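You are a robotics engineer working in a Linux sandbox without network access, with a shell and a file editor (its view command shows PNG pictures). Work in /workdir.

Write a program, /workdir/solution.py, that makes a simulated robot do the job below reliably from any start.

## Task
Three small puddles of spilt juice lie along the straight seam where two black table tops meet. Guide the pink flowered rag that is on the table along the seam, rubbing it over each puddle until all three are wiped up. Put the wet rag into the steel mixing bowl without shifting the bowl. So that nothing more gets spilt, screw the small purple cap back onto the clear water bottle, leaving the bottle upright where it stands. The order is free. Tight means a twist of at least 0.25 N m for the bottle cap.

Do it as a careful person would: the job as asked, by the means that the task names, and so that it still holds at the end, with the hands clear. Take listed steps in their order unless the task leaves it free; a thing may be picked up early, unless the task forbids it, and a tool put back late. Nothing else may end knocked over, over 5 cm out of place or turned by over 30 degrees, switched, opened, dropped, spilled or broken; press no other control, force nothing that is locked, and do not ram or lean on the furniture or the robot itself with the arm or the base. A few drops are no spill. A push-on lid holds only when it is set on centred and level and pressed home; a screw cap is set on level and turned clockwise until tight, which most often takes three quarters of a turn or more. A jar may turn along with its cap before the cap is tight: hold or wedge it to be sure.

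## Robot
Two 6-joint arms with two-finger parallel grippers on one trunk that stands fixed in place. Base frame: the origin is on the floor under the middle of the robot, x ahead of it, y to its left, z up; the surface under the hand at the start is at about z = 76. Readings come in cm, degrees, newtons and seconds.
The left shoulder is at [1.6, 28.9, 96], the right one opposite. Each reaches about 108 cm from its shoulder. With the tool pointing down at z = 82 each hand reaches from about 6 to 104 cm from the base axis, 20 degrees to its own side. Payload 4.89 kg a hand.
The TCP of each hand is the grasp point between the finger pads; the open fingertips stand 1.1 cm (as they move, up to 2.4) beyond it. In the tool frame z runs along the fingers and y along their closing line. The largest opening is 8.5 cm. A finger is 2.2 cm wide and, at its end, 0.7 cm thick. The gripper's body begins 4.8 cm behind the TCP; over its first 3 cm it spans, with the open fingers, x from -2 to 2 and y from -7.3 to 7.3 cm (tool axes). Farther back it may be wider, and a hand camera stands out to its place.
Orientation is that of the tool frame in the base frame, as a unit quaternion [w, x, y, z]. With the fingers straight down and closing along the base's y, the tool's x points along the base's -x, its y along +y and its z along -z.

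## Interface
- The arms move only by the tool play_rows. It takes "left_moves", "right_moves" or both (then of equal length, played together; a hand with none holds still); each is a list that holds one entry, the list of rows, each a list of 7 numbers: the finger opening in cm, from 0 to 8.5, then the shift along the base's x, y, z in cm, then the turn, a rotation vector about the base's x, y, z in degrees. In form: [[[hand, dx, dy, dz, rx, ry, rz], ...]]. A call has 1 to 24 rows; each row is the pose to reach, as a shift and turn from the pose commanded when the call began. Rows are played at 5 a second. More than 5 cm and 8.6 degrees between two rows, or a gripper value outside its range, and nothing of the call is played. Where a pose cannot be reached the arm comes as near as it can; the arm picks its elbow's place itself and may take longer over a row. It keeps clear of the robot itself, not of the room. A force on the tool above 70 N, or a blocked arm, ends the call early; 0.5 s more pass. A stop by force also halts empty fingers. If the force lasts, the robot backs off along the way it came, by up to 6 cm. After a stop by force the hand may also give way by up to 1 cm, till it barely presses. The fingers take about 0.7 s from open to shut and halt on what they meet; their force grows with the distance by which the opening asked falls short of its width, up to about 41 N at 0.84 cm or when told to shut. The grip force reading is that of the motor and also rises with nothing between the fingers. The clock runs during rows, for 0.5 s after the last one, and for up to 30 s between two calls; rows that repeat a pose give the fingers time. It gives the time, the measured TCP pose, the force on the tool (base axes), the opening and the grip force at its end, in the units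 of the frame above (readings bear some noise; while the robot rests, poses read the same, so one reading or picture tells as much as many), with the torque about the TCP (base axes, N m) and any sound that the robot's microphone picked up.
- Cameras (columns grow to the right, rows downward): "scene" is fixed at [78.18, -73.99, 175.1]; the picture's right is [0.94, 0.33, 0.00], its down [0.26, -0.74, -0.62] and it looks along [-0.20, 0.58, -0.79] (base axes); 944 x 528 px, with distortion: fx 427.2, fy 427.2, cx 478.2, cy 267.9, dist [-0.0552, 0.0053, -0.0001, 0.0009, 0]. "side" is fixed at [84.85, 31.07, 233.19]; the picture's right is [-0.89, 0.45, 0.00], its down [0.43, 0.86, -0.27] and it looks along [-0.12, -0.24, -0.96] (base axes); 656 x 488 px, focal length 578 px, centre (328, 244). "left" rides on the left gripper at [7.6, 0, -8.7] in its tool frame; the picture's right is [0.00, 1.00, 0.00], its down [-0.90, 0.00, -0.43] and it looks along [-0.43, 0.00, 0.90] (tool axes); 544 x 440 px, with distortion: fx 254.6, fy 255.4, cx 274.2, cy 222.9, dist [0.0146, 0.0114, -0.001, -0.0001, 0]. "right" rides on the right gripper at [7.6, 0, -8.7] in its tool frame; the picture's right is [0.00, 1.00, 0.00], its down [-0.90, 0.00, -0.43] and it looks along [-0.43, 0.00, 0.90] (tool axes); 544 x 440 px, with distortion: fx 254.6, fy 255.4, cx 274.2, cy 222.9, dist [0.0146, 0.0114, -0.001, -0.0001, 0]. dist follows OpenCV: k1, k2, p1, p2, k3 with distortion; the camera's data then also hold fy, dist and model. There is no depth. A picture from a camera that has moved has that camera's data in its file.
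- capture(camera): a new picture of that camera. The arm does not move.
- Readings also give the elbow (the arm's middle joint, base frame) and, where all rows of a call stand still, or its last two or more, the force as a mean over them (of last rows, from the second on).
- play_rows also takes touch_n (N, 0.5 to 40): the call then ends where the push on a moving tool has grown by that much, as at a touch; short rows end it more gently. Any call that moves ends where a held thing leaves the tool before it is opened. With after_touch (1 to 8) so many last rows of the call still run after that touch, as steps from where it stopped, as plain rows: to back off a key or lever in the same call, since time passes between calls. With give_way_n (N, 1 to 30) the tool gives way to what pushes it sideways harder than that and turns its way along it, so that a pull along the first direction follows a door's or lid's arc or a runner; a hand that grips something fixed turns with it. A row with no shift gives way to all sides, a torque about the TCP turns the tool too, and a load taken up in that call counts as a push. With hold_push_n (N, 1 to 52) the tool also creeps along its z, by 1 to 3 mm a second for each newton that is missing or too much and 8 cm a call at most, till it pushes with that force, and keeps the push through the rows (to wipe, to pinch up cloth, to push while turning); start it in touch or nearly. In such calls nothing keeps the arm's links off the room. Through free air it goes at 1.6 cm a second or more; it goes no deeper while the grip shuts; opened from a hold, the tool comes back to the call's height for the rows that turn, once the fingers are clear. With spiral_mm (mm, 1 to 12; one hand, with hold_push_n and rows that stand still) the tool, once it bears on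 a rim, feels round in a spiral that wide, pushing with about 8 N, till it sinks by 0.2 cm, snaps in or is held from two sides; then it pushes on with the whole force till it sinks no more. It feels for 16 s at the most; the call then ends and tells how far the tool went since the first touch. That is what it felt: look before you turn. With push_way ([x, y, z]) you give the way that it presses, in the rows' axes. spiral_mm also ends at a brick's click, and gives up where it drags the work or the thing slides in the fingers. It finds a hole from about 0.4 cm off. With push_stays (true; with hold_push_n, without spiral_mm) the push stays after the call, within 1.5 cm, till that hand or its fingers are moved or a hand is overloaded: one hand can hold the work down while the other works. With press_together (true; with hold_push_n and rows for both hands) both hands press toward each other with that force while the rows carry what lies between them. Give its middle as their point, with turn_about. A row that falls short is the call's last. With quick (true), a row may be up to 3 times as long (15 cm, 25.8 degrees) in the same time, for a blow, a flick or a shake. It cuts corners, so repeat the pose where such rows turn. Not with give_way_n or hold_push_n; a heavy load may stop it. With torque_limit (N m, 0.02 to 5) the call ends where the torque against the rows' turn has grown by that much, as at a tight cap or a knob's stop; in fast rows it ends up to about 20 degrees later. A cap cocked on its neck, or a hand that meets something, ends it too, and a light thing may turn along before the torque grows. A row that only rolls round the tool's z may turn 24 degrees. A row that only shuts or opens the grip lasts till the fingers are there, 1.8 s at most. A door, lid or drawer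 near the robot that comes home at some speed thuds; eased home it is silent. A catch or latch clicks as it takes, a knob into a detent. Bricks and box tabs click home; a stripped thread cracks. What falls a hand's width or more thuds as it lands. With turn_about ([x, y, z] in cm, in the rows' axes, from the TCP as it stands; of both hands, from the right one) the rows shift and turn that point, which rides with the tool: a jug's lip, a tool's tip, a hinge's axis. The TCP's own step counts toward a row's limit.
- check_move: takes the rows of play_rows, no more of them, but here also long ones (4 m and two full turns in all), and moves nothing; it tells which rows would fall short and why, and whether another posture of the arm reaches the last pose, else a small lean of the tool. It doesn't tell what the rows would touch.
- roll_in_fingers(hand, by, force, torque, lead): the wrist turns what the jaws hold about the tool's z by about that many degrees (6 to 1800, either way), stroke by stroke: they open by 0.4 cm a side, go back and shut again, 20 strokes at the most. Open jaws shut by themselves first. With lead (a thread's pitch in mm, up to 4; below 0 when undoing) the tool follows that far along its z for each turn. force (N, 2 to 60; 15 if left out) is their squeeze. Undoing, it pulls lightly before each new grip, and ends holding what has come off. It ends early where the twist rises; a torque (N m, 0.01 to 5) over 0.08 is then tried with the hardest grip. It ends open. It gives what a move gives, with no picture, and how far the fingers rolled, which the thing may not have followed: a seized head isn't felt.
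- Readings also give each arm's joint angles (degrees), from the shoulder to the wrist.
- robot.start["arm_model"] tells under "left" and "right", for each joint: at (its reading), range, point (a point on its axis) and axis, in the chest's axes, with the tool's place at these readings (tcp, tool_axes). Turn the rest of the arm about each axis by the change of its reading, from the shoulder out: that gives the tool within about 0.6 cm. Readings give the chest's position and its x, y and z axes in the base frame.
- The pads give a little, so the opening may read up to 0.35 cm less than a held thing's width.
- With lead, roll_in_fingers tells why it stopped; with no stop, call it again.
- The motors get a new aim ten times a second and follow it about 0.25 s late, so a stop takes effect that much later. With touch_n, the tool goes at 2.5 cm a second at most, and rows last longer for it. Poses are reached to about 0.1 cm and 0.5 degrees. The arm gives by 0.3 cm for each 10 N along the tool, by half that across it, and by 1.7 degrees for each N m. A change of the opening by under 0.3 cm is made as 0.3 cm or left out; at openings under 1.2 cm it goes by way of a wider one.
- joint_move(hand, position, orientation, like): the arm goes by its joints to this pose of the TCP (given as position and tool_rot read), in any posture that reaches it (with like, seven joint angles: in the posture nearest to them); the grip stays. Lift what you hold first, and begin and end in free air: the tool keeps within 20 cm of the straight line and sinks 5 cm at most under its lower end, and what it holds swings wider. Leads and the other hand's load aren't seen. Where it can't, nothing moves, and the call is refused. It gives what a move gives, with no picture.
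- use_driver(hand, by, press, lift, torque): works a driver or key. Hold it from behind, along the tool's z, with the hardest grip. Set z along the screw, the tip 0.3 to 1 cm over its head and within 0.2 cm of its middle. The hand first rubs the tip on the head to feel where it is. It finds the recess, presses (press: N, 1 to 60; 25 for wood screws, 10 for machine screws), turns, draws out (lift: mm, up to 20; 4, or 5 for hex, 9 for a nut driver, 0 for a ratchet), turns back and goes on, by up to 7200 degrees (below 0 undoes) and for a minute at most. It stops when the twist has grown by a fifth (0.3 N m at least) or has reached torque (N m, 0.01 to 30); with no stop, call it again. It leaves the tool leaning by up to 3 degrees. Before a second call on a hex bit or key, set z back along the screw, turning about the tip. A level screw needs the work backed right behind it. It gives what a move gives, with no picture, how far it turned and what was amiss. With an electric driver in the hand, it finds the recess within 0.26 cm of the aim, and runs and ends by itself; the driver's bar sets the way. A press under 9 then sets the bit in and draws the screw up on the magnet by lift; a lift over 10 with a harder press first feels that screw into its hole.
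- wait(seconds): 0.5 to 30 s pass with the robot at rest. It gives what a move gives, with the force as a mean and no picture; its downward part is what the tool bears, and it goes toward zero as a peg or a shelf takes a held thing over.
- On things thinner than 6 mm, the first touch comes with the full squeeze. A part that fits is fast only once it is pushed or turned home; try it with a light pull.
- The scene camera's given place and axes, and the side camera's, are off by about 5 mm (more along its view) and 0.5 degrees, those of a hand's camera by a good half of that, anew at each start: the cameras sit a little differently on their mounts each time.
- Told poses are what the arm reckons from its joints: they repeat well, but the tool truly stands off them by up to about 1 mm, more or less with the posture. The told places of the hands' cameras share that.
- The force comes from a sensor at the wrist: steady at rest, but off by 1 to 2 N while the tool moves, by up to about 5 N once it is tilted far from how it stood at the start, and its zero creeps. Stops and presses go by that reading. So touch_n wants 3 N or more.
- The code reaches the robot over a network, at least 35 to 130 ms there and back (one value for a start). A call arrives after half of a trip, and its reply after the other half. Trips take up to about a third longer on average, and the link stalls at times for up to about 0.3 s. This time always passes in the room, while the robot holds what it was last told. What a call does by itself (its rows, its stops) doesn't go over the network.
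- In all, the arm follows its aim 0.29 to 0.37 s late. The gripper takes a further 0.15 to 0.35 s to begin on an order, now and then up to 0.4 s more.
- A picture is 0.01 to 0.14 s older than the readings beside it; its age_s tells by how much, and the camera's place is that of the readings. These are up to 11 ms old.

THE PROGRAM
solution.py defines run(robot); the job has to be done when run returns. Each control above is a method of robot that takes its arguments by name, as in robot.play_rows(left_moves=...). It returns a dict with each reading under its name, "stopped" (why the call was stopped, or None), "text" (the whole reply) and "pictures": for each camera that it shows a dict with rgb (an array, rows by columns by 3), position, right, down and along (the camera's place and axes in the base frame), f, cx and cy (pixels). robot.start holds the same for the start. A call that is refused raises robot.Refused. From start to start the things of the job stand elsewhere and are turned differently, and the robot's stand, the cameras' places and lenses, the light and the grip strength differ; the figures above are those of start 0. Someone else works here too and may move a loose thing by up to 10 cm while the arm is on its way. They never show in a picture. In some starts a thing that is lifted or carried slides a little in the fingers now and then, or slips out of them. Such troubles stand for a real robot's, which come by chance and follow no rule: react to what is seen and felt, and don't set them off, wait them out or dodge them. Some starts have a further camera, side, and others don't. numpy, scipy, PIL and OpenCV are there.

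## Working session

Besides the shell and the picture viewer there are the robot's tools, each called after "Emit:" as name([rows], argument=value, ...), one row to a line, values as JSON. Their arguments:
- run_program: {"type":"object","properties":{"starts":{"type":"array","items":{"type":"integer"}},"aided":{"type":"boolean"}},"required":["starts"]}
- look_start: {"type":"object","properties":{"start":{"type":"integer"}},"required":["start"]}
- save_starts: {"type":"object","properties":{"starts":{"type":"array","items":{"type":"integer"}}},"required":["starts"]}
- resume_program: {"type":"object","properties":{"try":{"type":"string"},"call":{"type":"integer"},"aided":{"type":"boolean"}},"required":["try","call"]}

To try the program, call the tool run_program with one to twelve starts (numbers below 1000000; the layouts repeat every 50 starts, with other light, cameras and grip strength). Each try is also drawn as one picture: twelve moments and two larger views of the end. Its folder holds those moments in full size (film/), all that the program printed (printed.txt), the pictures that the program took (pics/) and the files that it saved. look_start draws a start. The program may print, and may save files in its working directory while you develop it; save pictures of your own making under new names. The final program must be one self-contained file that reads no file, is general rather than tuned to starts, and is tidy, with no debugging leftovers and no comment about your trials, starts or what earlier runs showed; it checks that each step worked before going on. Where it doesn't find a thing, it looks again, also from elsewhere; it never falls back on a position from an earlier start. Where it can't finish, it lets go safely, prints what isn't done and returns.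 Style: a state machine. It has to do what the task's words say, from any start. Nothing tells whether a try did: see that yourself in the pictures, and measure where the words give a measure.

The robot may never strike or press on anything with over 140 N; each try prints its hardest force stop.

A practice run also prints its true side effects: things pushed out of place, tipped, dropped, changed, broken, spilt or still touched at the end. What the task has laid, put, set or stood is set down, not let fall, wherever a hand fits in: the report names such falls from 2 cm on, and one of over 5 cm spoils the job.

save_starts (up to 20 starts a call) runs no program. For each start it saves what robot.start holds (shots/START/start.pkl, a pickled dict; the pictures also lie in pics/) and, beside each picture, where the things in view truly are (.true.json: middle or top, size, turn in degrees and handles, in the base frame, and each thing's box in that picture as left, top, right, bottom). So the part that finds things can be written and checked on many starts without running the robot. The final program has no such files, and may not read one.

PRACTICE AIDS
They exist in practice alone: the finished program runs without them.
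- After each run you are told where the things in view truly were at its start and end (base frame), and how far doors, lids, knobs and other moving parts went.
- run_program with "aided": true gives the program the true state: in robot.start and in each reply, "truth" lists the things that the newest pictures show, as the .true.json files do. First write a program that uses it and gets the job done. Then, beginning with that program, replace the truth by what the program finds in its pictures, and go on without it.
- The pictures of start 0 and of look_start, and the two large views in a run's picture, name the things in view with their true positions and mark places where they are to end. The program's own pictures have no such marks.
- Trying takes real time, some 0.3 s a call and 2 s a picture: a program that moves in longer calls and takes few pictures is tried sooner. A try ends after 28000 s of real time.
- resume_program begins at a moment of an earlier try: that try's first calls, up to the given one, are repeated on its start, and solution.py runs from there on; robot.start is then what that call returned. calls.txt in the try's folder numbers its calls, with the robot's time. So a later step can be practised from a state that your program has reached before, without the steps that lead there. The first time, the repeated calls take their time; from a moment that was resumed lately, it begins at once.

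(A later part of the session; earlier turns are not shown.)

```bash
cd /workdir; cat dev/src/c_fit.py dev/src/d_arm.py
```

```text
def label_outline(view, xy, radius):
    """Pixel places and outward normals along the label's two flanks and the near part of its top edge."""
    to_camera = view.origin[:2] - xy
    towards = np.degrees(np.arctan2(to_camera[1], to_camera[0]))
    graze = np.degrees(np.arccos(min(radius / np.linalg.norm(to_camera), 0.9)))
    up = np.array([0, 0, 1.0])
    flank = np.linspace(LABEL_FOOT + 0.7, LABEL_TOP - 2.0, 10)
    heights = np.r_[flank, flank, np.full(40, LABEL_TOP)]
    radial = heading(towards + graze * np.r_[-np.ones(10), np.ones(10), np.linspace(-0.7, 0.7, 40)])
    on_top = (heights == LABEL_TOP)[:, None]
    along, outward = np.where(on_top, np.cross(up, radial), up), np.where(on_top, up, radial)
    points = at(xy, TABLE) + radius * radial + np.outer(heights, up)
    places = view.project(points)
    normals = (view.project(points + 0.01 * along) - places)[:, ::-1] * [1, -1]
    normals *= np.sign(np.sum(normals * (view.project(points + 0.01 * outward) - places), 1))[:, None]
    return places, normals / (np.linalg.norm(normals, axis=1, keepdims=True) + 1e-12)


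def steepest_falls(view, image, places, normals, reach):
    """Where an image falls most steeply along each normal, within so many pixels of its place."""
    steps = np.arange(-reach - 0.5, reach + 0.51, 0.125)
    profiles = np.nan_to_num(view.pixels(places[:, None] + steps[:, None] * normals[:, None], image))
    falls = np.maximum(profiles[:, :-8] - profiles[:, 8:], 0)
    steps = steps[4:-4]
    weights = falls ** 2 * (abs(steps - steps[falls.argmax(1)][:, None]) <= 1.25) + 1e-9
    return places + normals * (weights @ steps / weights.sum(1))[:, None]


def fit_bottle(view, xy):
    """The bottle's axis from the edges of its label in a close view, or None where they don't fit."""
    creamy = view.rgb @ np.float32([1.0, 0.5, -1.0])
    change = np.zeros(3)

    def outline(trial):
        return label_outline(view, xy + trial[:2], BOTTLE_RADIUS + trial[2])

    for reach in (10.0, 5.0, 2.5, 2.0):
        places, normals = outline(change)
        edges = steepest_falls(view, creamy, places, normals, reach)
        fit = least_squares(lambda trial: np.sum((outline(trial)[0] - edges) * normals, 1), change,
                            loss="soft_l1", f_scale=0.2, bounds=([-2, -2, -0.2], [2, 2, 0.2]))
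        change = fit.x
    return xy + change[:2] if np.mean(abs(fit.fun) < 0.5) > 0.7 else None


def fit_held_cap(view, position, rotation):
    """The middle of the cap's mouth in the tool frame, from the cap's outline between the fingers, or None."""
    bluish = view.rgb[..., 2] - view.rgb[..., 1]
    bearings = np.r_[np.linspace(-50, 50, 30), np.linspace(130, 230, 30)]
    depths = np.outer(np.repeat([0, -CAP_HEIGHT], 30), [0, 0, 1])

    def outline(mouth, wider=0.0):
        return view.project(position + (mouth + (CAP_RADIUS + wider) * heading(bearings) + depths) @ rotation.T)

    def misfit(mouth):
        return np.sum((outline(mouth) - edges) * normals, 1)

    def contrast(mouth):
        inside, outside = (view.pixels(outline(mouth, wider)[None], bluish) for wider in (-0.15, 0.15))
        return np.nan_to_num(np.clip(inside - outside, -20, 20).mean())

    mouth = max((np.array([x, y, z]) for x in np.arange(-1.2, 1.3, 0.2) for y in np.arange(-0.75, 0.8, 0.25)
                 for z in np.arange(0.8, 3.7, 0.2)), key=contrast)
    if contrast(mouth) < 8:
        return None
    for reach in (3.0, 2.0):
        places = outline(mouth)
        normals = np.gradient(places.reshape(2, 30, 2), axis=1).reshape(-1, 2)[:, ::-1] * [1, -1]
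        normals *= (np.sign(np.sum(normals * (outline(mouth, 0.1) - places), 1)) / np.hypot(*normals.T))[:, None]
        edges = steepest_falls(view, bluish, places, normals, reach)
        mouth = least_squares(misfit, mouth, loss="soft_l1", f_scale=0.3).x
    return mouth if np.median(abs(misfit(mouth))) < 0.6 else None


def bare_table(view, points):
    """Which points of a grid show nothing but table top."""
    tones = view.sample(points)
    light = np.nan_to_num(tones[..., 2]).astype(np.float32)
    even = abs(light - cv2.GaussianBlur(light, (0, 0), 4)) < 0.2
    return even & (abs(tones[..., 0]) < 0.08) & (abs(tones[..., 1]) < 0.25) & (abs(tones[..., 2]) < 0.6)


def juice_left(view, ends):
    """The area of juice in a strip along a line, or None where too much of the strip is hidden."""
    way = unit(ends[1] - ends[0])
    along, across = np.meshgrid(np.arange(0, np.linalg.norm(ends[1] - ends[0]), 0.2), np.arange(-5, 5, 0.2))
    xy = ends[0] + along[..., None] * way + across[..., None] * [-way[1], way[0]]
    tones = view.sample(np.dstack([xy, np.full_like(along, TABLE)]))
    plain = abs(tones[..., 0]) < 0.15
    if plain.mean() < 0.9:
        return None
    warm = tones[..., 1] - np.median(tones[..., 1][plain])
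    glint = cv2.morphologyEx(np.nan_to_num(tones[..., 2]).astype(np.float32), cv2.MORPH_TOPHAT, disc(15))
    strong, faint = (cv2.morphologyEx((plain & wet).astype(np.uint8), cv2.MORPH_OPEN, disc(radius))
                     for wet, radius in (((warm > 0.5) | (glint > 0.6), 2), (warm > 0.25, 4)))
    return (strong | faint).sum() * 0.2 ** 2


def rag_in_bowl(view, bowl):
    """Whether a view from above shows pink cloth within the bowl's rim and hardly any of it beyond."""
    points = grid(around(bowl, BOWL_RADIUS + 12), 0.3, TABLE + BOWL_HEIGHT)
    radius = np.linalg.norm(points[..., :2] - bowl, axis=-1)
    cloth = cv2.morphologyEx(is_pink(view.sample(points)).astype(np.uint8), cv2.MORPH_CLOSE, disc(3))
    inside = beyond = 0.0
    for cells, _, area, _ in patches(cv2.morphologyEx(cloth, cv2.MORPH_OPEN, disc(2)), points):
        if radius[cells].min() < BOWL_RADIUS - 1:
            share = np.mean(radius[cells] > BOWL_RADIUS + 1)
            inside, beyond = inside + (1 - share) * area, beyond + share * area
    DEBUG("rag in bowl", inside, beyond)
    return inside > 30 and beyond < 10


# ---------------------------------------------------------------- moving

def turn(vector):
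    return Rotation.from_rotvec(vector, degrees=True).as_matrix()


def turn_between(start, end):
    return Rotation.from_matrix(end @ start.T).as_rotvec(degrees=True)


def pointing(yaw, lean=0.0):
    """The tool pointing down, turned by yaw, its fingers leaning away from the camera's side."""
    return turn([0, 0, yaw]) @ turn([0, -lean, 0]) @ np.diag([-1.0, 1.0, -1.0])


class Linkage:
    """An arm's geometry: which poses it reaches, and how near its links then come to things."""

    # Balls (x, y, z, radius in the tool frame) that cover the fingers, the knuckles and the camera.
    HAND = np.array([[0, 2.5, 0.8, 1.6], [0, -2.5, 0.8, 1.6], [0, 5, -5.5, 2.1], [0, -5, -5.5, 2.1],
                     [7.6, 0, -10, 3.2]])

    def __init__(self, start, side):
        model = start["arm_model"][side]
        chest, origin = np.array(start["chest axes"], float).T, np.array(start["chest position"], float)
        real = np.linalg.norm(model["axis"], axis=1) > 0.5
        self.home, self.limits = np.array(model["at"])[real], np.array(model["range"])[real]
        self.points = np.array(model["point"])[real] @ chest.T + origin
        self.axes = np.array([unit(chest @ axis) for axis in np.array(model["axis"])[real]])
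        self.tcp, self.tool = chest @ model["tcp"] + origin, chest @ np.array(model["tool_axes"]).T
        self.base = self.points[0, :2]

    def chain(self, angles):
        rotation, shift, points, axes = np.eye(3), np.zeros(3), [], []
        for point, axis, step in zip(self.points, self.axes, turn(self.axes * (angles - self.home)[:, None])):
            points.append(rotation @ point + shift)
            axes.append(rotation @ axis)
            shift, rotation = shift + rotation @ (point - step @ point), rotation @ step
        return rotation @ self.tcp + shift, rotation @ self.tool, np.array(points), np.array(axes)

    def joints(self, position, rotation):
        """The joints' places with the tool at a pose, or None where the arm would have to stretch out fully."""
        angles = self.home.astype(float)
        for _ in range(80):
            tcp, tool, points, axes = self.chain(angles)
            error = np.r_[position - tcp, 30 * np.radians(turn_between(tool, rotation))]
            if np.linalg.norm(error) < 0.01:
                return points if angles[2] > 9 else None
            slopes = np.r_[np.cross(axes, tcp - points).T, 30 * axes.T]
            step = np.degrees(np.linalg.solve(slopes.T @ slopes + 0.5 * np.eye(6), slopes.T @ error))
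            angles = np.clip(angles + step * min(1, 20 / abs(step).max()), *self.limits.T)
        return None

    def clearance(self, position, rotation, obstacles):
        """The least gap to upright cylinders (place, radius, top); -inf for a pose out of reach."""
        joints = self.joints(position, rotation)
        if joints is None:
            return -np.inf
        _, shoulder, elbow, wrist, bend, _ = joints
        side, back = unit(bend - wrist), -rotation[:, 2]
        links = [(shoulder, elbow + 13 * side, 5.0), (elbow + 2 * side, elbow + 14 * side, 5.5), (elbow, wrist, 3.8),
                 (wrist - 2 * side, bend, 4.0), (bend, position + 24 * back, 4.0),
                 (position + 26 * back, position + 10 * back, 4.0)]
        balls = np.vstack([np.c_[np.linspace(start, end, 20), np.full(20, radius)] for start, end, radius in links]
                          + [np.c_[position + self.HAND[:, :3] @ rotation.T, self.HAND[:, 3]]])
        least = np.inf
        for place, radius, top in obstacles:
            beside, above = np.linalg.norm(balls[:, :2] - place, axis=1) - radius, balls[:, 2] - top
            gaps = np.hypot(np.maximum(beside, 0), np.maximum(above, 0)) + np.minimum(np.maximum(beside, above), 0)
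            least = min(least, np.min(gaps - balls[:, 3]))
        return least

    def within_reach(self, position, rotation):
        """The pose itself or, failing that, one that leans outward and at last lies nearer to the arm."""
        outward = at(unit(position[:2] - self.base), 0)
        for lean in (0, 1, 2, 4, 7, 10, 15, 20):
            leaning = turn(lean * np.cross(outward, [0, 0, 1])) @ rotation
            if self.joints(position, leaning) is not None:
                return position, leaning
        for nearer in range(3, 60, 3):
            if self.joints(position - nearer * outward, leaning) is not None:
                return position - nearer * outward, leaning
        raise Stuck("a place is out of the arm's reach")


Load = collections.namedtuple("Load", "least_width position rotation")


class Arm:
    """One arm's readings and moves. Both arms share the newest reading."""

    def __init__(self, robot, side, reading):
        self.robot, self.side, self.reading = robot, side, reading
        self.linkage = Linkage(robot.start, side)
        self.opening = min(self.width, 8.5)
        self.load = None

    def read(self, name):
        return np.array(self.reading[f"{self.side}_{name}"], float)

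    @property
    def position(self):
        return self.read("position")

    @property
    def rotation(self):
        return Rotation.from_quat(np.roll(self.read("tool_rot"), -1)).as_matrix()

    @property
    def yaw(self):
        return np.degrees(np.arctan2(-self.rotation[1, 0], -self.rotation[0, 0]))

    @property
    def width(self):
        return float(self.read("width"))

    @property
    def twist(self):
        return self.read("ft_torque")[2]

    def play(self, shift=(0, 0, 0), rotate=(0, 0, 0), rows=1, **options):
        """Shift and turn the tool evenly over so many rows; True unless the move was stopped."""
        step = np.r_[shift, rotate] / rows
        for done in range(0, rows, 24):
            moves = [[float(self.opening), *(step * row).tolist()] for row in range(1, min(24, rows - done) + 1)]
            self.reading.update(self.robot.play_rows(**{f"{self.side}_moves": [moves]}, **options))
            if self.load and self.width < self.load.least_width:
                self.load = None
                raise Slipped
            if self.reading["stopped"]:
                return False
        return True

    def move(self, position, rotation=None, step=4.5, **options):
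        shift = position - self.position
        rotate = np.zeros(3) if rotation is None else turn_between(self.rotation, rotation)
        rows = int(max(np.linalg.norm(shift) / step, np.linalg.norm(rotate) / 8)) + 1
        return self.play(shift, rotate, rows, **options)

    def fly(self, position, rotation, step=4.5):
        """Move through free air to a pose, or to the nearest one within reach, and make sure of arriving."""
        position, rotation = self.linkage.within_reach(position, rotation)
        for _ in range(3):
            if self.move(position, rotation, step) or "held thing" not in self.reading["stopped"]:
                break
            self.play(rows=3)
        if np.linalg.norm(position - self.position) > 3:
            raise Stuck(f"the {self.side} arm is held up")

    def rise(self, height, step=4.5):
        self.fly(self.position + [0, 0, height], self.rotation, step)

    def grip(self, opening):
        self.opening, self.load = opening, None
        self.play(rows=4)

    def hold(self, least_width, most_width):
        """True if the shut fingers hold something of such a width; from then on a slip is noticed."""
        if least_width < self.width < most_width:
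            self.load = Load(least_width, self.position, self.rotation)
        return self.load is not None

    def push(self, force, rows=5):
        self.play(rows=rows, hold_push_n=force)

    def feel(self, position, step):
        """Move gently toward a place; True if the tool met something on the way."""
        return not self.move(position, step=step, touch_n=3)

    def settle(self, position, rotation, within=0.04):
        """Correct the pose, which small moves reach only in jerks, until it is within a tolerance."""
        for _ in range(7):
            tilted = np.linalg.norm(turn_between(self.rotation, rotation)) > 0.8
            miss = position - self.position
            if not tilted and np.linalg.norm(miss[:2]) < within and abs(miss[2]) < 0.12:
                break
            self.move(position, rotation if tilted else None)

    def travel(self, position, rotation, obstacles, step, lowest):
        """Go up, across and down to a pose, as low as the obstacles allow."""
        start, goal = (self.position, self.rotation), self.linkage.within_reach(position, rotation)
        routes = []
        for height in [TABLE + height for height in (6, 11, 18, 27, 32, 38, 45) if height >= lowest]:
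            first, last = (self.linkage.within_reach(at(place, height), tool) if place[2] < height - 1
                           else (place, tool) for place, tool in (start, goal))
            swing = turn_between(first[1], last[1])
            gap = min(self.linkage.clearance(first[0] + part * (last[0] - first[0]), turn(part * swing) @ first[1],
                                             obstacles) for part in np.linspace(0.06, 0.94, 12))
            routes.append((gap, [first, last, goal]))
            if gap > 2.5:
                break
        DEBUG("routes", [round(route[0], 1) for route in routes])
        for place, tool in max(routes, key=lambda route: route[0])[1]:
            if np.linalg.norm(place - self.position) > 0.3 or np.linalg.norm(turn_between(self.rotation, tool)) > 2:
                self.fly(place, tool, step)
```

```bash
cd /workdir; head -330 dev/src/e_job.py
```

```text
# ---------------------------------------------------------------- the job

class State(enum.Enum):
    """Each state is carried out by the Job's method of the same name, which returns the next state."""
    SURVEY = enum.auto()
    FIND_BOTTLE = enum.auto()
    FIND_CAP = enum.auto()
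    SHIFT_CAP = enum.auto()
    TAKE_CAP = enum.auto()
    AIM_CAP = enum.auto()
    RETURN_CAP = enum.auto()
    SEAT_CAP = enum.auto()
    START_THREAD = enum.auto()
    RUN_DOWN = enum.auto()
    TIGHTEN = enum.auto()
    CHECK_CAP = enum.auto()
    FIND_RAG = enum.auto()
    TAKE_RAG = enum.auto()
    WIPE = enum.auto()
    CHECK_SEAM = enum.auto()
    STOW_RAG = enum.auto()
    CHECK_BOWL = enum.auto()
    DONE = enum.auto()


RAG_STATES = (State.FIND_RAG, State.TAKE_RAG, State.WIPE, State.CHECK_SEAM, State.STOW_RAG, State.CHECK_BOWL)
MOST_VISITS = 10
FINGERTIPS = 2.3     # how far the nearly shut fingers reach beyond the TCP
SEAT_DEPTH = 0.8     # how far the cap sinks over the neck before it rests on the thread
FRONT_YAW = 90.0     # the hand camera is then on the bottle's free side, toward the middle of the table
TIGHT = 0.25


class Job:
    def __init__(self, robot):
        self.robot = robot
        reading = dict(robot.start)
        self.left, self.right = Arm(robot, "left", reading), Arm(robot, "right", reading)
        self.fixed = [name for name in robot.start["pictures"] if name not in ("left", "right")]
        self.visits = collections.Counter()
        self.todo = {"screw": "the cap is not screwed tight onto the bottle", "wipe": "the puddles are not wiped up",
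                     "stow": "the rag is not in the bowl"}
        self.views = []
        self.puddles = self.rag = self.bowl = self.bucket = self.cap = self.bottle = None
        self.table = TABLE                      # the table's height as the left hand feels it
        self.mouth = self.mouth_seen = None     # the held cap's mouth in the tool frame, and as its camera sees it
        self.turned = 0.0                       # how far the cap has been screwed on

    def run(self):
        state = State.SURVEY
        while state is not State.DONE:
            self.visits[state] += 1
            try:
                if self.visits[state] > MOST_VISITS:
                    raise Stuck("it failed again and again")
                state = getattr(self, state.name.lower())()
            except Slipped:
                print(f"Something slipped out of the fingers at {state.name}; looking for it.")
                self.robot.wait(seconds=2)
                state = State.FIND_RAG if state in RAG_STATES else State.FIND_CAP
            except (Stuck, self.robot.Refused) as trouble:
                print(f"Giving up at {state.name}: {trouble}.")
                self.let_go()
                state = State.DONE if state in RAG_STATES else State.FIND_RAG
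        print("Not done: " + "; ".join(self.todo.values()) + "." if self.todo else "The job is done.")

    # ------------------------------------------------------------ shared steps

    def look(self, *cameras):
        return [View(self.robot.capture(camera=name)["pictures"][name]) for name in cameras]

    def look_ahead(self, arm):
        """The views from a hand and of the whole scene, which also tell whether the bowl has been moved."""
        views = self.look(arm.side, "scene")
        bowl = find_bowl(views)
        self.bowl = self.bowl if bowl is None else bowl
        return views

    @property
    def obstacles(self):
        shapes = ((self.bucket, BUCKET_RADIUS + 1, BUCKET_HEIGHT + 0.5), (self.bucket, 9.0, BUCKET_HEIGHT + 3),
                  (self.bowl, BOWL_RADIUS + 0.3, BOWL_HEIGHT), (self.bottle, BOTTLE_RADIUS, BOTTLE_HEIGHT))
        return [(place, radius, TABLE + height) for place, radius, height in shapes if place is not None]

    def room(self, arm, place, tool):
        """The arm's least gap to the tall things when its fingertips are on the table at a place."""
        return arm.linkage.clearance(at(place, TABLE + 0.7) - 1.6 * tool[:, 2], tool, self.obstacles)

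    def send(self, arm, position, rotation, step=4.5, lowest=27):
        arm.travel(position, rotation, self.obstacles, step, lowest)

    def park(self, arm):
        self.send(arm, at(arm.linkage.base + [32, 0], TABLE + 48), pointing(0), lowest=32)

    def other(self, arm):
        return self.right if arm is self.left else self.left

    def search(self, finder, what, views, arms):
        """Find a thing in the views or else from one lookout after another."""
        found = finder(views)
        for arm, (ahead, inward), yaw in itertools.product(arms, ((45, 25), (68, 25), (68, 0), (45, 0)), (0, 90)):
            if found is not None:
                break
            self.park(self.other(arm))
            base = arm.linkage.base
            self.send(arm, at(base + [ahead, -inward * np.sign(base[1])], TABLE + 40), pointing(yaw))
            found = finder(self.look(arm.side, *self.fixed))
        if found is None:
            raise Stuck(f"{what} can't be found")
        return found

    def best_grip(self, arm, place, leans, yaws, room):
        """The least leaning hand pose that has so much room over a place on the table, or None."""
        if self.bowl is not None and np.linalg.norm(place - self.bowl) < 3.5:
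            return min(map(pointing, yaws), key=lambda tool: tool[:2, 0] @ (place - self.bowl))
        for lean in leans:
            options = [(self.room(arm, place, tool), tool)
                       for tool in (pointing(yaw, side) for yaw in yaws for side in {lean, -lean})]
            gap, tool = max(options, key=lambda option: min(option[0], room + 3))
            if gap > room:
                return tool
        return None

    def put_down(self, arm, position, rotation, lowest=27):
        """Carry the load to a pose, lower it until it or the fingers touch, and leave it there."""
        self.send(arm, position + [0, 0, 2.0], rotation, step=3.0, lowest=lowest)
        if not arm.feel(position - [0, 0, 1.5], step=0.25):
            raise Stuck("there is nothing to put the load down on")
        arm.grip(5.2)
        arm.rise(6)

    def let_go(self):
        """Put whatever the hands hold back where it was taken, and clear them."""
        for arm in (self.left, self.right):
            try:
                if arm.load:
                    self.put_down(arm, arm.load.position, arm.load.rotation)
                elif arm.width > arm.opening + 0.5:
                    arm.grip(min(arm.width + 1.0, 8.5))
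                self.park(arm)
            except (Slipped, Stuck, self.robot.Refused) as trouble:
                print(f"The {arm.side} hand can't be cleared: {trouble!r}")

    # ------------------------------------------------------------ states: looking round

    def survey(self):
        views = [View(picture) for picture in self.robot.start["pictures"].values()]
        self.bucket = find_bucket(views)
        self.park(self.left)
        self.park(self.right)
        self.views = views + self.look("left", "right", "scene")
        self.bucket = find_bucket(self.views)
        self.puddles = find_puddles(self.views)
        self.bowl = self.search(find_bowl, "the bowl", self.views, [self.right, self.left])
        DEBUG("survey", self.bucket, self.bowl, self.puddles)
        return State.FIND_BOTTLE

    def find_bottle(self):
        arm = self.left
        views = self.views if self.visits[State.FIND_BOTTLE] == 1 else self.look("left", *self.fixed)
        guess = self.search(find_bottle, "the bottle", views, [arm])
        self.send(arm, at(guess - 14 * heading(FRONT_YAW)[:2], TABLE + 36), pointing(FRONT_YAW))
        self.bottle = find_bottle(self.look("left"))
        DEBUG("bottle", guess, self.bottle)
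        return State.FIND_BOTTLE if self.bottle is None else State.FIND_CAP

    def find_cap(self):
        for arm in (self.left, self.right):
            if arm.position[2] < TABLE + 25:
                arm.fly(at(arm.position, TABLE + 27), arm.rotation)
            if arm.opening < 5.2:
                arm.grip(5.2)
        self.views = self.look("left", "right", *self.fixed)
        self.cap = self.search(find_cap, "the cap", self.views, [self.left, self.right])
        return State.SHIFT_CAP if self.upright_yaw(self.cap, 2.5) is None else State.TAKE_CAP

    # ------------------------------------------------------------ states: fetching the cap

    def upright_yaw(self, place, room):
        """A yaw from which the left hand can turn a quarter round upright over a place, or None."""
        return next((yaw for yaw in (0, -45, 45, 80, -90)
                     if all(self.room(self.left, place, pointing(yaw + more)) > room for more in (0, 45, 90))), None)

    def free_spots(self):
        """Bare places on the table, among the things known to be on it, the nearest to the cap first."""
        points = grid(WORK_AREA, 0.5, TABLE)
        known = [place for place in (self.bowl, self.bucket, self.bottle, self.cap) if place is not None]
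        known += [] if self.puddles is None else list(self.puddles)
        corners = cv2.convexHull(np.round((np.array(known) - points[0, 0, :2]) / 0.5).astype(np.int32))
        among = cv2.dilate(cv2.fillConvexPoly(np.zeros(points.shape[:2], np.uint8), corners, 1), disc(14))
        bare = np.any([bare_table(view, points) for view in self.views], 0)
        spots = points[::4, ::4][(cv2.erode(bare.astype(np.uint8), disc(11)) & among)[::4, ::4] > 0, :2]
        return spots[np.argsort(np.linalg.norm(spots - self.cap, axis=1))]

    def grasp_cap(self, arm, tool):
        """Close in on the cap, feel for the table beside it and shut the fingers; False if it isn't held."""
        self.park(self.other(arm))
        arm.opening = 5.2
        self.send(arm, at(self.cap, TABLE + 27), tool)
        bowl = self.bowl
        self.look_ahead(arm)
        if bowl is not None and np.linalg.norm(self.bowl - bowl) > 2:
            return False
        self.send(arm, at(self.cap, TABLE + 1) - 7 * tool[:, 2], tool)
        seen = find_cap(self.look(arm.side))
        if seen is None or np.linalg.norm(seen - self.cap) > 2:
            return False
        self.cap = seen
        aim = at(seen, TABLE + 0.5) - 1.6 * tool[:, 2]
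        arm.move(aim + [0, 0, 2.3], tool)
        arm.move(aim + [0, 0, 0.7], step=0.5, touch_n=3)
        if not arm.feel(aim - [0, 0, 1.2], step=0.2) or arm.position[2] > aim[2] + 0.9:
            return False
        self.table = arm.position[2] - 2.0
        arm.play((0, 0, 0.42))
        return self.pinch_cap(arm)

    @staticmethod
    def pinch_cap(arm):
        arm.grip(0)
        if not arm.hold(2 * CAP_RADIUS - 0.35, 2 * CAP_RADIUS + 0.35):
            arm.grip(5.2)
        return arm.load is not None

    def shift_cap(self):
        """Move the cap to where the left hand can take it upright."""
        yaws = sorted(range(-90, 166, 15), key=abs)
        for arm, leans in ((self.right, (0, 10, 20, 30)), (self.left, (15, 30))):
            tool = self.best_grip(arm, self.cap, leans, yaws, 2.5)
            if tool is not None:
                break
        else:
            raise Stuck("the cap lies where no hand can get at it")
        yaw = np.degrees(np.arctan2(-tool[1, 0], -tool[0, 0]))
        turns = [turn([0, 0, other - yaw]) @ tool for other in sorted(yaws[::2], key=lambda other: abs(other - yaw))]
        for spot in self.free_spots():
            if self.upright_yaw(spot, 3.5) is not None:
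                end = next((end for end in turns if self.room(arm, spot, end) > 3.5), None)
                if end is not None:
                    break
        else:
            raise Stuck("there is no free place to take the cap from")
        DEBUG("shift", arm.side, self.cap, yaw, spot)
        if not self.grasp_cap(arm, tool):
            return State.FIND_CAP
        self.put_down(arm, at(spot - 1.6 * end[:2, 2], arm.position[2]), end, lowest=6)
        self.cap = spot
        return State.TAKE_CAP

    def take_cap(self):
        """Grasp the cap twice, crosswise, which centres it in the hand."""
        arm, yaw = self.left, self.upright_yaw(self.cap, 2.0)
        if yaw is None or not self.grasp_cap(arm, pointing(yaw)):
            return State.FIND_CAP
        middle = arm.position + 1.7 * arm.rotation[:, 2]
        place = at(middle, arm.position[2])
        arm.grip(4.2)
        arm.move(place, pointing(yaw + 90))
        arm.settle(place, pointing(yaw + 90), within=0.08)
        if not self.pinch_cap(arm):
            return State.FIND_CAP
        self.mouth = np.array([(middle - arm.position) @ arm.rotation[:, 0], 0, arm.position[2] - self.table])
        self.mouth_seen = fit_held_cap(*self.look("left"), arm.position, arm.rotation)
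        if self.mouth_seen is None:
            return State.RETURN_CAP
        arm.rise(4, step=2.0)
        return State.AIM_CAP

    def return_cap(self):
        """Put the cap down again, to take it anew."""
        self.put_down(self.left, self.left.load.position, self.left.load.rotation)
        return State.FIND_CAP

    # ------------------------------------------------------------ states: screwing the cap on

    def follow_cap(self, view):
        """Take note of any slide of the cap in the fingers; False if it no longer sits well enough."""
        arm = self.left
        seen = fit_held_cap(view, arm.position, arm.rotation)
        DEBUG("held", seen, self.mouth_seen, self.mouth)
        if seen is None:
            return False
        slide = (seen - self.mouth_seen) * [1, 0, 1]
        sight = unit(seen - (view.origin - arm.position) @ arm.rotation)
        if np.linalg.norm(slide) > 0.28 or np.linalg.norm(np.cross(slide, sight)) > 0.06:
            self.mouth, self.mouth_seen = self.mouth + slide, seen
        return abs(self.mouth[0]) < 0.5 and 1.1 < self.mouth[2] < 2.85

    def aim_cap(self):
        """Find the bottle's axis from several yaws, which cancels the error in the hand camera's mounting."""
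        arm = self.left
        height = self.table + BOTTLE_HEIGHT + max(self.mouth[2], 2.4) + 1.0
        self.send(arm, at(self.bottle - 4 * heading(FRONT_YAW)[:2], height), pointing(FRONT_YAW), step=3.5)
        view, = self.look("left")
        if not self.follow_cap(view):
            return State.RETURN_CAP
        guess = fit_bottle(view, self.bottle)
        if guess is None:
            self.bottle = self.search(find_bottle, "the bottle", [view] + self.look(*self.fixed), [arm])
            return State.AIM_CAP
        self.bottle = guess
        equations, places = [], []
        for yaw in FRONT_YAW + np.array([-70, -25, 25, 70]):
            arm.fly(at(guess, height), pointing(yaw))
            view, = self.look("left")
            if not self.follow_cap(view):
                return State.RETURN_CAP
            place = fit_bottle(view, guess)
            DEBUG("fit", yaw, place)
            if place is not None:
                equations.append(np.c_[np.eye(2), pointing(yaw)[:2, :2]])
                places.append(place)
        if len(places) < 3:
            return State.AIM_CAP
        equations, places = np.vstack(equations), np.concatenate(places)
        solution = np.linalg.lstsq(equations, places, rcond=None)[0]
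        DEBUG("axis", solution, equations @ solution - places, self.mouth, self.table)
        if abs(equations @ solution - places).max() > 0.2:
            return State.AIM_CAP
        self.bottle = solution[:2]
        return State.SEAT_CAP

    def seat_cap(self):
        """Lower the cap onto the neck. Where it lands on the rim, try the likeliest place not yet tried."""
        arm, tool = self.left, pointing(FRONT_YAW + 40)
        rim = self.table + BOTTLE_HEIGHT
        places = grid(around(self.bottle, 0.45), 0.01, rim)[..., :2]
        belief = np.exp(-np.linalg.norm(places - self.bottle, axis=-1) / 0.07)
        for _ in range(20):
            target, _ = best_cell(cv2.filter2D(belief, -1, disc(5).astype(float)), places)
```

```bash
cd /workdir; tail -n +331 dev/src/e_job.py; cat dev/src/z_debug.py; cat dev/x_caponly.py dev/src/x_*.py 2>/dev/null | head -30
```

```text
            over = at(target, rim + 0.4) - tool @ self.mouth
            arm.move(over, tool)
            arm.settle(over, tool)
            touched = arm.feel(arm.position - [0, 0, 1.8], step=0.1)
            sits_well = self.follow_cap(*self.look("left"))
            mouth = arm.position + arm.rotation @ self.mouth
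            DEBUG("peck", target - self.bottle, mouth - at(self.bottle, rim), touched)
            if touched and sits_well and abs(rim - SEAT_DEPTH - mouth[2]) < 0.3:
                self.bottle = mouth[:2]
                return State.START_THREAD
            arm.rise(max(rim - mouth[2], 0) + 0.4, step=0.5)
            if not sits_well:
                return State.RETURN_CAP
            if not touched:
                break
            belief *= 1 - 0.9 * np.exp(-(np.linalg.norm(places - mouth[:2], axis=-1) / 0.06) ** 4)
        return State.AIM_CAP

    def over_cap(self, yaw, gap):
        """The pose that has the fingertips a little above the cap on the bottle."""
        top = self.table + BOTTLE_HEIGHT - SEAT_DEPTH + CAP_HEIGHT
        return self.left.linkage.within_reach(at(self.bottle, top + FINGERTIPS + gap), pointing(yaw))

    def start_thread(self):
        arm = self.left
        force = float(np.clip(0.4 * arm.read("grip_force"), 6, 12))
        arm.load = None
        arm.push(force, rows=8)
        before = arm.yaw
        arm.play(rotate=(0, 0, -80), rows=16, hold_push_n=force, torque_limit=0.15,
                 turn_about=(arm.rotation @ self.mouth).tolist())
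        self.turned = before - arm.yaw
        arm.push(1.5, rows=6)
        arm.grip(3.8)
        arm.fly(*self.over_cap(arm.yaw, 0.45))
        return State.RUN_DOWN

    def touch_cap(self, yaw, opening):
        """Set the fingertips on the cap's top; False if that is not at the height of a cap on its thread."""
        arm, over = self.left, self.over_cap(yaw, 0.4)
        if arm.opening != opening:
            arm.grip(opening)
        if arm.width > opening + 0.7:
            raise Stuck("the cap sits too high on the neck")
        arm.move(*over)
        arm.settle(*over, within=0.06)
        touched = arm.feel(arm.position - [0, 0, 1.2], step=0.15)
        DEBUG("top", arm.position[2] - over[0][2] + 0.4)
        return touched and arm.position[2] > over[0][2] - 0.85

    def press(self, force):
        """Press on the cap, so that the table holds the bottle. Returns the lean taken out of the bent arm."""
        arm = self.left
        arm.push(force, rows=8)
        lean = np.degrees(np.cross(arm.rotation[:, 2], [0, 0, -1]))
        shift = at(self.bottle - (arm.position + FINGERTIPS * arm.rotation[:, 2])[:2], 0)
        arm.play(shift, lean, rows=3, hold_push_n=force, turn_about=[0, 0, -FINGERTIPS])
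        return lean

    def stop_pressing(self, lean):
        arm = self.left
        arm.play(rotate=-lean, rows=6, hold_push_n=3, turn_about=[0, 0, -FINGERTIPS])
        clear = self.over_cap(arm.yaw, 0.45)
        for _ in range(4):
            if arm.position[2] < clear[0][2] - 0.2:
                arm.move(*clear, step=0.3)

    def run_down(self):
        arm = self.left
        if not self.touch_cap(FRONT_YAW + 70, 1.5):
            return State.FIND_CAP
        slack, before, snug = arm.twist, arm.yaw, False
        lean = self.press(20)
        while not snug and before - arm.yaw < 125:
            snug = not arm.play(rotate=(0, 0, -35), rows=7, hold_push_n=20, torque_limit=0.1) or arm.twist - slack > 0.1
        self.turned += before - arm.yaw
        DEBUG("run down", self.turned, arm.twist - slack)
        self.stop_pressing(lean)
        return State.TIGHTEN if snug else State.RUN_DOWN

    def tighten(self):
        arm = self.left
        opening, forces = (0, (20, 36, 50)) if self.visits[State.TIGHTEN] % 2 else (1.5, (20, 41))
        if not self.touch_cap(FRONT_YAW + 30, opening):
            return State.FIND_CAP
        slack = arm.twist
        lean = sum(self.press(force) for force in forces)
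        twists = []
        while len(twists) < 7 and max(twists, default=0) < TIGHT + 0.06:
            arm.play(rotate=(0, 0, -5), rows=3, hold_push_n=forces[-1])
            twists.append(arm.twist - slack)
        DEBUG("twists", np.round(twists, 3))
        self.stop_pressing(lean)
        return State.TIGHTEN if max(twists) < TIGHT + 0.03 else State.CHECK_CAP

    def check_cap(self):
        arm = self.left
        arm.fly(arm.position - 3 * heading(FRONT_YAW) + [0, 0, 0.3], pointing(FRONT_YAW))
        arm.grip(5.2)
        view, = self.look("left")
        place = fit_bottle(view, self.bottle)
        top = view.sample(grid(around(self.bottle, 0.8), 0.1, self.table + BOTTLE_HEIGHT + 0.5))
        DEBUG("check cap", place, is_purple(top).mean())
        if place is None or is_purple(top).mean() < 0.5:
            raise Stuck("the bottle doesn't stand there with its cap on")
        del self.todo["screw"]
        arm.fly(arm.position - 8 * heading(FRONT_YAW), arm.rotation)
        return State.FIND_RAG

    # ------------------------------------------------------------ states: the rag

    def find_rag(self):
        arm = self.right
        self.park(self.left)
        if arm.position[2] < TABLE + 25:
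            arm.fly(at(arm.position, TABLE + 30), arm.rotation)
        arm.grip(6.0)
        views = self.look("right", *self.fixed)
        if self.puddles is None:
            self.puddles = self.search(find_puddles, "the puddles", views, [arm])
        self.rag = self.search(find_rag, "the rag", views, [arm, self.left])
        return State.TAKE_RAG

    def take_rag(self):
        """Pinch the rag up near its middle."""
        arm = self.right
        self.park(self.left)
        self.send(arm, at(self.rag - [4, 0], TABLE + 26), pointing(0))
        seen = list(rag_patches(self.look_ahead(arm)[0]))
        if not seen:
            return State.FIND_RAG
        middle, _, points, inset = max(seen, key=lambda patch: patch[1])
        inner = points[inset >= min(3.0, inset.max()), :2]
        for place in inner[np.argsort(np.linalg.norm(inner - middle, axis=1))][::25]:
            tool = self.best_grip(arm, place, (0, 10, 20), (0, 45, 90, 135, -45, -90), 2.0)
            if tool is not None:
                break
        else:
            raise Stuck("the rag lies where the hand can't get at it")
        self.send(arm, at(place, TABLE + 9), tool)
        if is_pink(self.look("right")[0].sample(grid(around(place, 3), 0.3, TABLE + 1.5))).mean() < 0.5:
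            return State.FIND_RAG
        arm.move(at(place, TABLE + 6), tool)
        arm.move(at(place, TABLE), step=1.0, touch_n=4)
        arm.push(6, rows=4)
        arm.opening = 0
        arm.push(6, rows=8)
        if not arm.hold(0.12, 2.5):
            arm.grip(6.0)
            return State.FIND_RAG
        arm.fly(at(place, TABLE + 27), tool, step=3.0)
        return State.WIPE if "wipe" in self.todo and self.visits[State.CHECK_SEAM] < 3 else State.STOW_RAG

    def seam(self):
        """The ends of a stroke over all the puddles, the far one first, and the way across it to the left."""
        way = unit(self.puddles[-1] - self.puddles[0])
        return np.array([self.puddles[-1] + 7 * way, self.puddles[0] - 6 * way]), np.array([-way[1], way[0]])

    def wipe(self):
        arm, tool = self.right, pointing(90)
        ends, across = self.seam()
        self.send(arm, at(ends[0], TABLE + 27), tool)
        self.look_ahead(arm)
        gaps = {lane: min(self.room(arm, place + lane * across, tool) for place in np.linspace(*ends, 8))
                for lane in np.arange(-3, 1.6, 0.5)}
        lanes = [lane for lane, gap in gaps.items() if gap > (4.5 if lane > 0 else 1.5)]
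        DEBUG("lanes", gaps)
        if not lanes:
            raise Stuck("there is no room for the hand along the seam")
        for stroke, wish in enumerate((0, 0, -1.5, 1.5, 0, 0)):
            lane = min(lanes, key=lambda free: abs(free - wish))
            start, end = (ends[::-1] if stroke % 2 else ends) + lane * across
            if stroke == 0:
                arm.fly(at(start, TABLE + 5.5), tool, step=3.5)
                arm.move(at(start, TABLE), step=1.0, touch_n=4)
            for place in (start, end):
                if np.linalg.norm(place - arm.position[:2]) > 0.7:
                    arm.move(at(place, arm.position[2]), step=1.5, hold_push_n=8)
        arm.fly(at(arm.position, TABLE + 27), tool, step=3.5)
        return State.CHECK_SEAM

    def check_seam(self):
        ends, across = self.seam()
        for aside in (14, 17, 20):
            self.send(self.right, at(ends.mean(0) + aside * across, TABLE + 20 + aside), pointing(90))
            left = juice_left(*self.look("right"), ends)
            if left is not None:
                break
        DEBUG("juice left", left)
        if left is not None and left < 0.5:
            del self.todo["wipe"]
        return State.WIPE if "wipe" in self.todo and self.visits[State.CHECK_SEAM] < 3 else State.STOW_RAG

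    def stow_rag(self):
        arm, tool = self.right, pointing(90)
        for height in (33, 26):
            self.send(arm, at(self.bowl, TABLE + height), tool, step=3.5)
            bowl = self.search(find_bowl, "the bowl", self.look("right", "scene"), [arm])
            moved, self.bowl = np.linalg.norm(bowl - self.bowl), bowl
            if moved > 1.5:
                return State.STOW_RAG
        arm.move(at(self.bowl, TABLE + 7), tool, step=2.0, touch_n=4)
        arm.grip(5.0)
        arm.fly(at(self.bowl, TABLE + 20), tool, step=3.0)
        return State.CHECK_BOWL

    def check_bowl(self):
        arm = self.right
        arm.opening = 8.5
        self.send(arm, at(self.bowl + 8 * heading(90)[:2], TABLE + 36), pointing(90))
        if not rag_in_bowl(self.look_ahead(arm)[0], self.bowl):
            return State.FIND_RAG
        del self.todo["stow"]
        return State.DONE


def run(robot):
    Job(robot).run()


# ======== development footer
np.set_printoptions(suppress=True, precision=3, linewidth=250)
_log = open("log.txt", "w")
def DEBUG(*a):
    print(*a, file=_log, flush=True)
class _Spy:
    def __init__(s, r):
        s.r, s.start, s.Refused, s.n = r, r.start, r.Refused, 0
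    def capture(s, camera):
        o = s.r.capture(camera=camera); s.n += 1
        DEBUG(f"[{s.n}] capture {camera}", *[(t['name'][:12], t['centre'], t.get('yaw'), t.get('tilt')) for t in o.get('truth', []) if t['name'][:3] in ('spa', 'ste', 'wat', 'bot')])
        return o
    def wait(s, **k):
        s.n += 1
        return s.r.wait(**k)
    def play_rows(s, **k):
        o = s.r.play_rows(**k); s.n += 1
        h = 'left' if 'left_moves' in k else 'right'; rows = k[h + '_moves'][0]
        R = Rotation.from_quat(np.roll(o[h + '_tool_rot'], -1)).as_matrix()
        DEBUG(f"[{s.n}] {o['time_s']:.1f} {h[0]} {len(rows)}x{np.round(rows[-1], 2).tolist()}", {a: b for a, b in k.items() if 'moves' not in a} or '', '->', o[h + '_position'],
              f"yaw {np.degrees(np.arctan2(-R[1, 0], -R[0, 0])):.1f} lean {np.round(np.degrees(R[:2, 2]), 1).tolist()} F", o[h + '_contact_force'], 'T', o[h + '_ft_torque'], 'w', o[h + '_width'], 'g', o[h + '_grip_force'],
              'STOP ' + o['stopped'][:110] if o['stopped'] else '', *[(a, b) for a, b in o.items() if 'sound' in a and b],
              *[l for l in o['text'].split('\n') if 'short' in l or 'hear' in l or 'sound' in l])
        return o
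def _wrap(name):
    f = getattr(Job, name)
    def g(self):
        DEBUG('=====', name)
        return f(self)
    setattr(Job, name, g)
for _s in State:
    if hasattr(Job, _s.name.lower()): _wrap(_s.name.lower())
Job.find_rag = lambda self: State.DONE
```

```bash
cd /workdir/runs; for s in 0 3 6 8 11 12 15 18 26 38; do echo "#### $s"; grep -E '^(peck|axis|twists|run down|top|check cap|shift)' 015_start$s/log.txt | cut -c1-150; done
```

```text
#### 0
shift right [57.186 17.002] -0.0 [ 43. -27.]
axis [87.206 36.09  -0.341 -0.575] [ 0.011  0.034 -0.008 -0.044  0.021  0.009 -0.024  0.002] [0.093 0.    2.439] 76.06
peck [ 0. -0.] [-0.045  0.075 -0.03 ] True
peck [ 0.01 -0.01] [-0.027  0.04  -0.05 ] True
peck [ 0.02 -0.03] [-0.002  0.022 -0.811] True
top 0.009999999999985243
run down 219.50200489492553 0.0
top -0.15000000000001135
run down 250.80159096166983 -0.03
top -0.23000000000000964
twists [0.22 0.28 0.29 0.3  0.33]
check cap [87.937 36.598] 0.9921875
#### 3
shift right [52.035 17.059] -0.0 [41.  7.]
axis [82.192 36.154 -0.404  0.086] [ 0.019  0.031 -0.01  -0.034  0.015 -0.018 -0.024  0.021] [0.084 0.    2.491] 76.06
peck [ 0. -0.] [ 0.079  0.014 -0.84 ] True
top 0.009999999999985243
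run down 219.99304306115218 0.03
top -0.15000000000001135
run down 249.6030818537353 -0.04
top -0.22000000000001874
twists [0.18 0.27 0.3  0.3  0.24 0.3  0.29]
check cap [82.213 36.518] 1.0
#### 6
shift right [61.833 21.823] -45.00000000000001 [ 49. -15.]
axis [92.091 40.95  -0.311  0.029] [ 0.045  0.034 -0.037 -0.044  0.015 -0.03  -0.023  0.041] [-0.119  0.     2.409] 76.08
peck [ 0. -0.] [-0.015 -0.001 -0.068] True
peck [0.06 0.02] [ 0.02   0.034 -0.079] True
peck [ 0.03 -0.07] [-0.034 -0.06  -0.078] True
peck [ 0.07 -0.05] [ 0.063 -0.08  -0.069] True
peck [-0.08  0.06] [-0.117  0.06  -0.059] True
peck [0.1  0.01] [ 0.131 -0.011 -0.048] True
peck [-0.01  0.11] [-0.071  0.156 -0.848] True
top -0.020000000000015894
run down 219.68878881817113 0.04
top -0.16000000000001646
run down 251.142491707593 -0.05
top -0.23000000000000964
twists [0.22 0.28 0.29 0.29 0.29 0.27 0.25]
check cap [92.039 41.44 ] 1.0
#### 8
shift right [62.072 27.34 ] -0.0 [53. 23.]
axis [92.081 45.859 -0.165 -0.318] [ 0.015  0.009 -0.02  -0.019  0.01   0.008 -0.005  0.003] [-0.152  0.     1.901] 76.13
peck [ 0. -0.] [ 0.042 -0.034  0.023] True
peck [-0.03  0.02] [-0.05   0.011  0.013] True
peck [0.03 0.06] [ 0.02   0.099 -0.006] True
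peck [-0.04 -0.08] [ 0.019 -0.092  0.143] True
peck [0.05 0.03] [0.049 0.02  0.023] True
peck [-0.08 -0.07] [-0.103 -0.078  0.344] True
peck [-0.08  0.09] [-0.111  0.118  0.023] True
peck [ 0.14 -0.01] [0.109 0.061 0.033] True
peck [ 0.13 -0.05] [ 0.082 -0.07   0.014] True
peck [-0.13  0.02] [-0.111 -0.009  0.233] True
peck [-0.04  0.06] [-0.041  0.078  0.023] True
peck [-0.03 -0.04] [-0.022 -0.034 -0.016] True
peck [ 0.16 -0.02] [0.136 0.003 0.023] True
peck [-0.04 -0.15] [-0.037 -0.146  0.274] True
peck [-0.01  0.18] [-0.07   0.121 -0.757] True
top 0.05999999999999661
run down 219.3244498177605 0.049999999999999996
top -0.08000000000000396
run down 249.34304784402994 -0.02
top -0.13000000000000111
twists [0.19 0.27 0.23 0.3  0.28 0.25 0.26]
check cap [92.212 45.923] 0.9453125
#### 11
shift right [56.333 17.057] -0.0 [65.  5.]
axis [87.116 36.023 -0.398  0.365] [ 0.042  0.026 -0.027 -0.048 -0.013 -0.013 -0.001  0.035] [-0.151  0.     2.432] 76.05
peck [ 0. -0.] [-0.018  0.104 -0.792] True
top 0.009999999999985243
run down 220.18968873010425 0.03
top -0.14000000000000623
run down 250.7298699208752 -0.02
top -0.22000000000000453
twists [0.23 0.28 0.28 0.28 0.25 0.26 0.22]
top -0.18000000000001248
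twists [0.25 0.31]
check cap [86.652 36.541] 1.0
#### 12
shift right [61.829 22.096] -29.999999999999996 [85.  1.]
axis [92.204 41.219 -0.248 -0.072] [-0.007  0.001  0.014  0.003 -0.007 -0.005] [-0.026  0.     2.44 ] 76.1
peck [ 0. -0.] [-0.043  0.026  0.02 ] True
peck [ 0.03 -0.02] [ 0.017 -0.064 -0.75 ] True
top 0.009999999999999454
run down 219.459504617064 0.05
top -0.1100000000000051
run down 249.87641569428246 -0.02
top -0.1900000000000034
twists [0.2  0.26 0.29 0.28 0.29 0.28 0.27]
check cap [92.376 41.449] 0.9609375
#### 15
shift right [61.652 21.879] -45.00000000000001 [ 49. -17.]
axis [92.167 40.88  -0.447  0.078] [ 0.002  0.005  0.001 -0.01  -0.003  0.005] [-0.012  0.     2.383] 76.07
peck [ 0. -0.] [-0.101 -0.034 -0.107] True
peck [ 0.01 -0.  ] [-0.037 -0.006 -0.137] True
peck [0.05 0.01] [ 0.013  0.014 -0.107] True
peck [ 0.04 -0.07] [ 0.013 -0.076 -0.127] True
peck [-0.02  0.09] [ 0.039  0.126 -0.097] True
peck [ 0.09 -0.  ] [ 0.063  0.024 -0.127] True
peck [-0.06  0.08] [-0.044  0.156 -0.897] True
top 0.07000000000000173
run down 219.79082914108986 0.03
top -0.1100000000000051
run down 251.82959609991946 -0.03
top -0.1900000000000034
twists [0.22 0.26 0.25 0.25 0.24 0.23 0.25]
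top -0.17999999999999827
twists [0.23 0.29 0.31]
check cap [91.901 41.385] 1.0
#### 18
shift right [57.822 26.797] 135.0 [75. 17.]
shift right [57.337 27.013] 15.000000000000002 [79.  5.]
axis [87.089 46.032 -0.208 -0.253] [ 0.01   0.026 -0.012 -0.021  0.034 -0.016 -0.033  0.011] [0.015 0.    2.488] 76.1
peck [ 0. -0.] [-0.023  0.038 -0.048] True
peck [ 0.02 -0.03] [-0.023 -0.012 -0.848] True
top 0.009999999999999454
run down 219.58366677230092 0.03
top -0.12000000000001021
run down 254.2565959419915 0.02
top -0.2099999999999994
twists [0.15 0.2  0.24 0.26 0.24 0.25 0.18]
top -0.2000000000000085
twists [0.27 0.29 0.28 0.24 0.26 0.28 0.25]
check cap [87.666 46.459] 0.96875
#### 26
shift right [57.348 17.389] -29.999999999999996 [ 45. -23.]
axis [87.052 35.964 -0.301 -0.156] [ 0.015  0.012 -0.005 -0.008 -0.    -0.028 -0.01   0.024] [-0.159  0.     2.381] 76.09
peck [ 0. -0.] [0.063 0.025 0.009] True
peck [-0.03 -0.01] [-0.02   0.015 -0.118] True
peck [ 0.   -0.06] [-0.021  0.02  -0.129] True
peck [ 0.01 -0.07] [ 0.013 -0.104 -0.1  ] True
peck [-0.08 -0.05] [-0.089 -0.041 -0.127] True
peck [ 0.07 -0.05] [ 0.089 -0.03  -0.099] True
peck [0.   0.11] [ 0.024  0.107 -0.1  ] True
peck [-0.09  0.08] [-0.089  0.129 -0.117] True
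peck [-0.12  0.04] [-0.108  0.034 -0.129] True
peck [ 0.   -0.06] [ 0.059 -0.068 -0.098] True
peck [-0.08 -0.12] [-0.079 -0.119 -0.119] True
peck [0.13 0.08] [ 0.129  0.08  -0.109] True
peck [-0.01 -0.05] [-0.015 -0.043 -0.102] True
peck [ 0.17 -0.02] [ 0.151 -0.024 -0.121] True
peck [ 0.11 -0.14] [ 0.131 -0.124 -0.111] True
peck [-0.18 -0.04] [-0.116 -0.004  0.05 ] True
peck [ 0.02 -0.18] [ 0.048 -0.168  0.037] True
peck [0.01 0.18] [-0.011  0.141 -0.881] True
top -1.9872992140790302e-14
run down 219.7159116343069 0.04
top -0.18000000000001248
run down 251.49811789816928 -0.05
top -0.23000000000000964
twists [0.23 0.27 0.31]
check cap [87.144 36.326] 0.99609375
#### 38
shift right [56.631 26.916] -15.000000000000002 [71. 17.]
shift right [56.753 27.214] 29.999999999999996 [69. 15.]
axis [87.089 46.076 -0.374  0.41 ] [-0.006  0.001  0.011  0.003 -0.005 -0.004] [-0.065  0.     2.353] 76.06
peck [ 0. -0.] [-0.035  0.016 -0.653] True
top 0.009999999999985243
run down 219.94136325799064 0.03
top -0.16000000000001646
run down 264.600533010643 -0.03
top -0.2000000000000085
twists [0.2  0.24 0.26 0.27 0.26 0.26 0.22]
top -0.2000000000000085
twists [0.31]
check cap [86.959 46.341] 0.96875
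```

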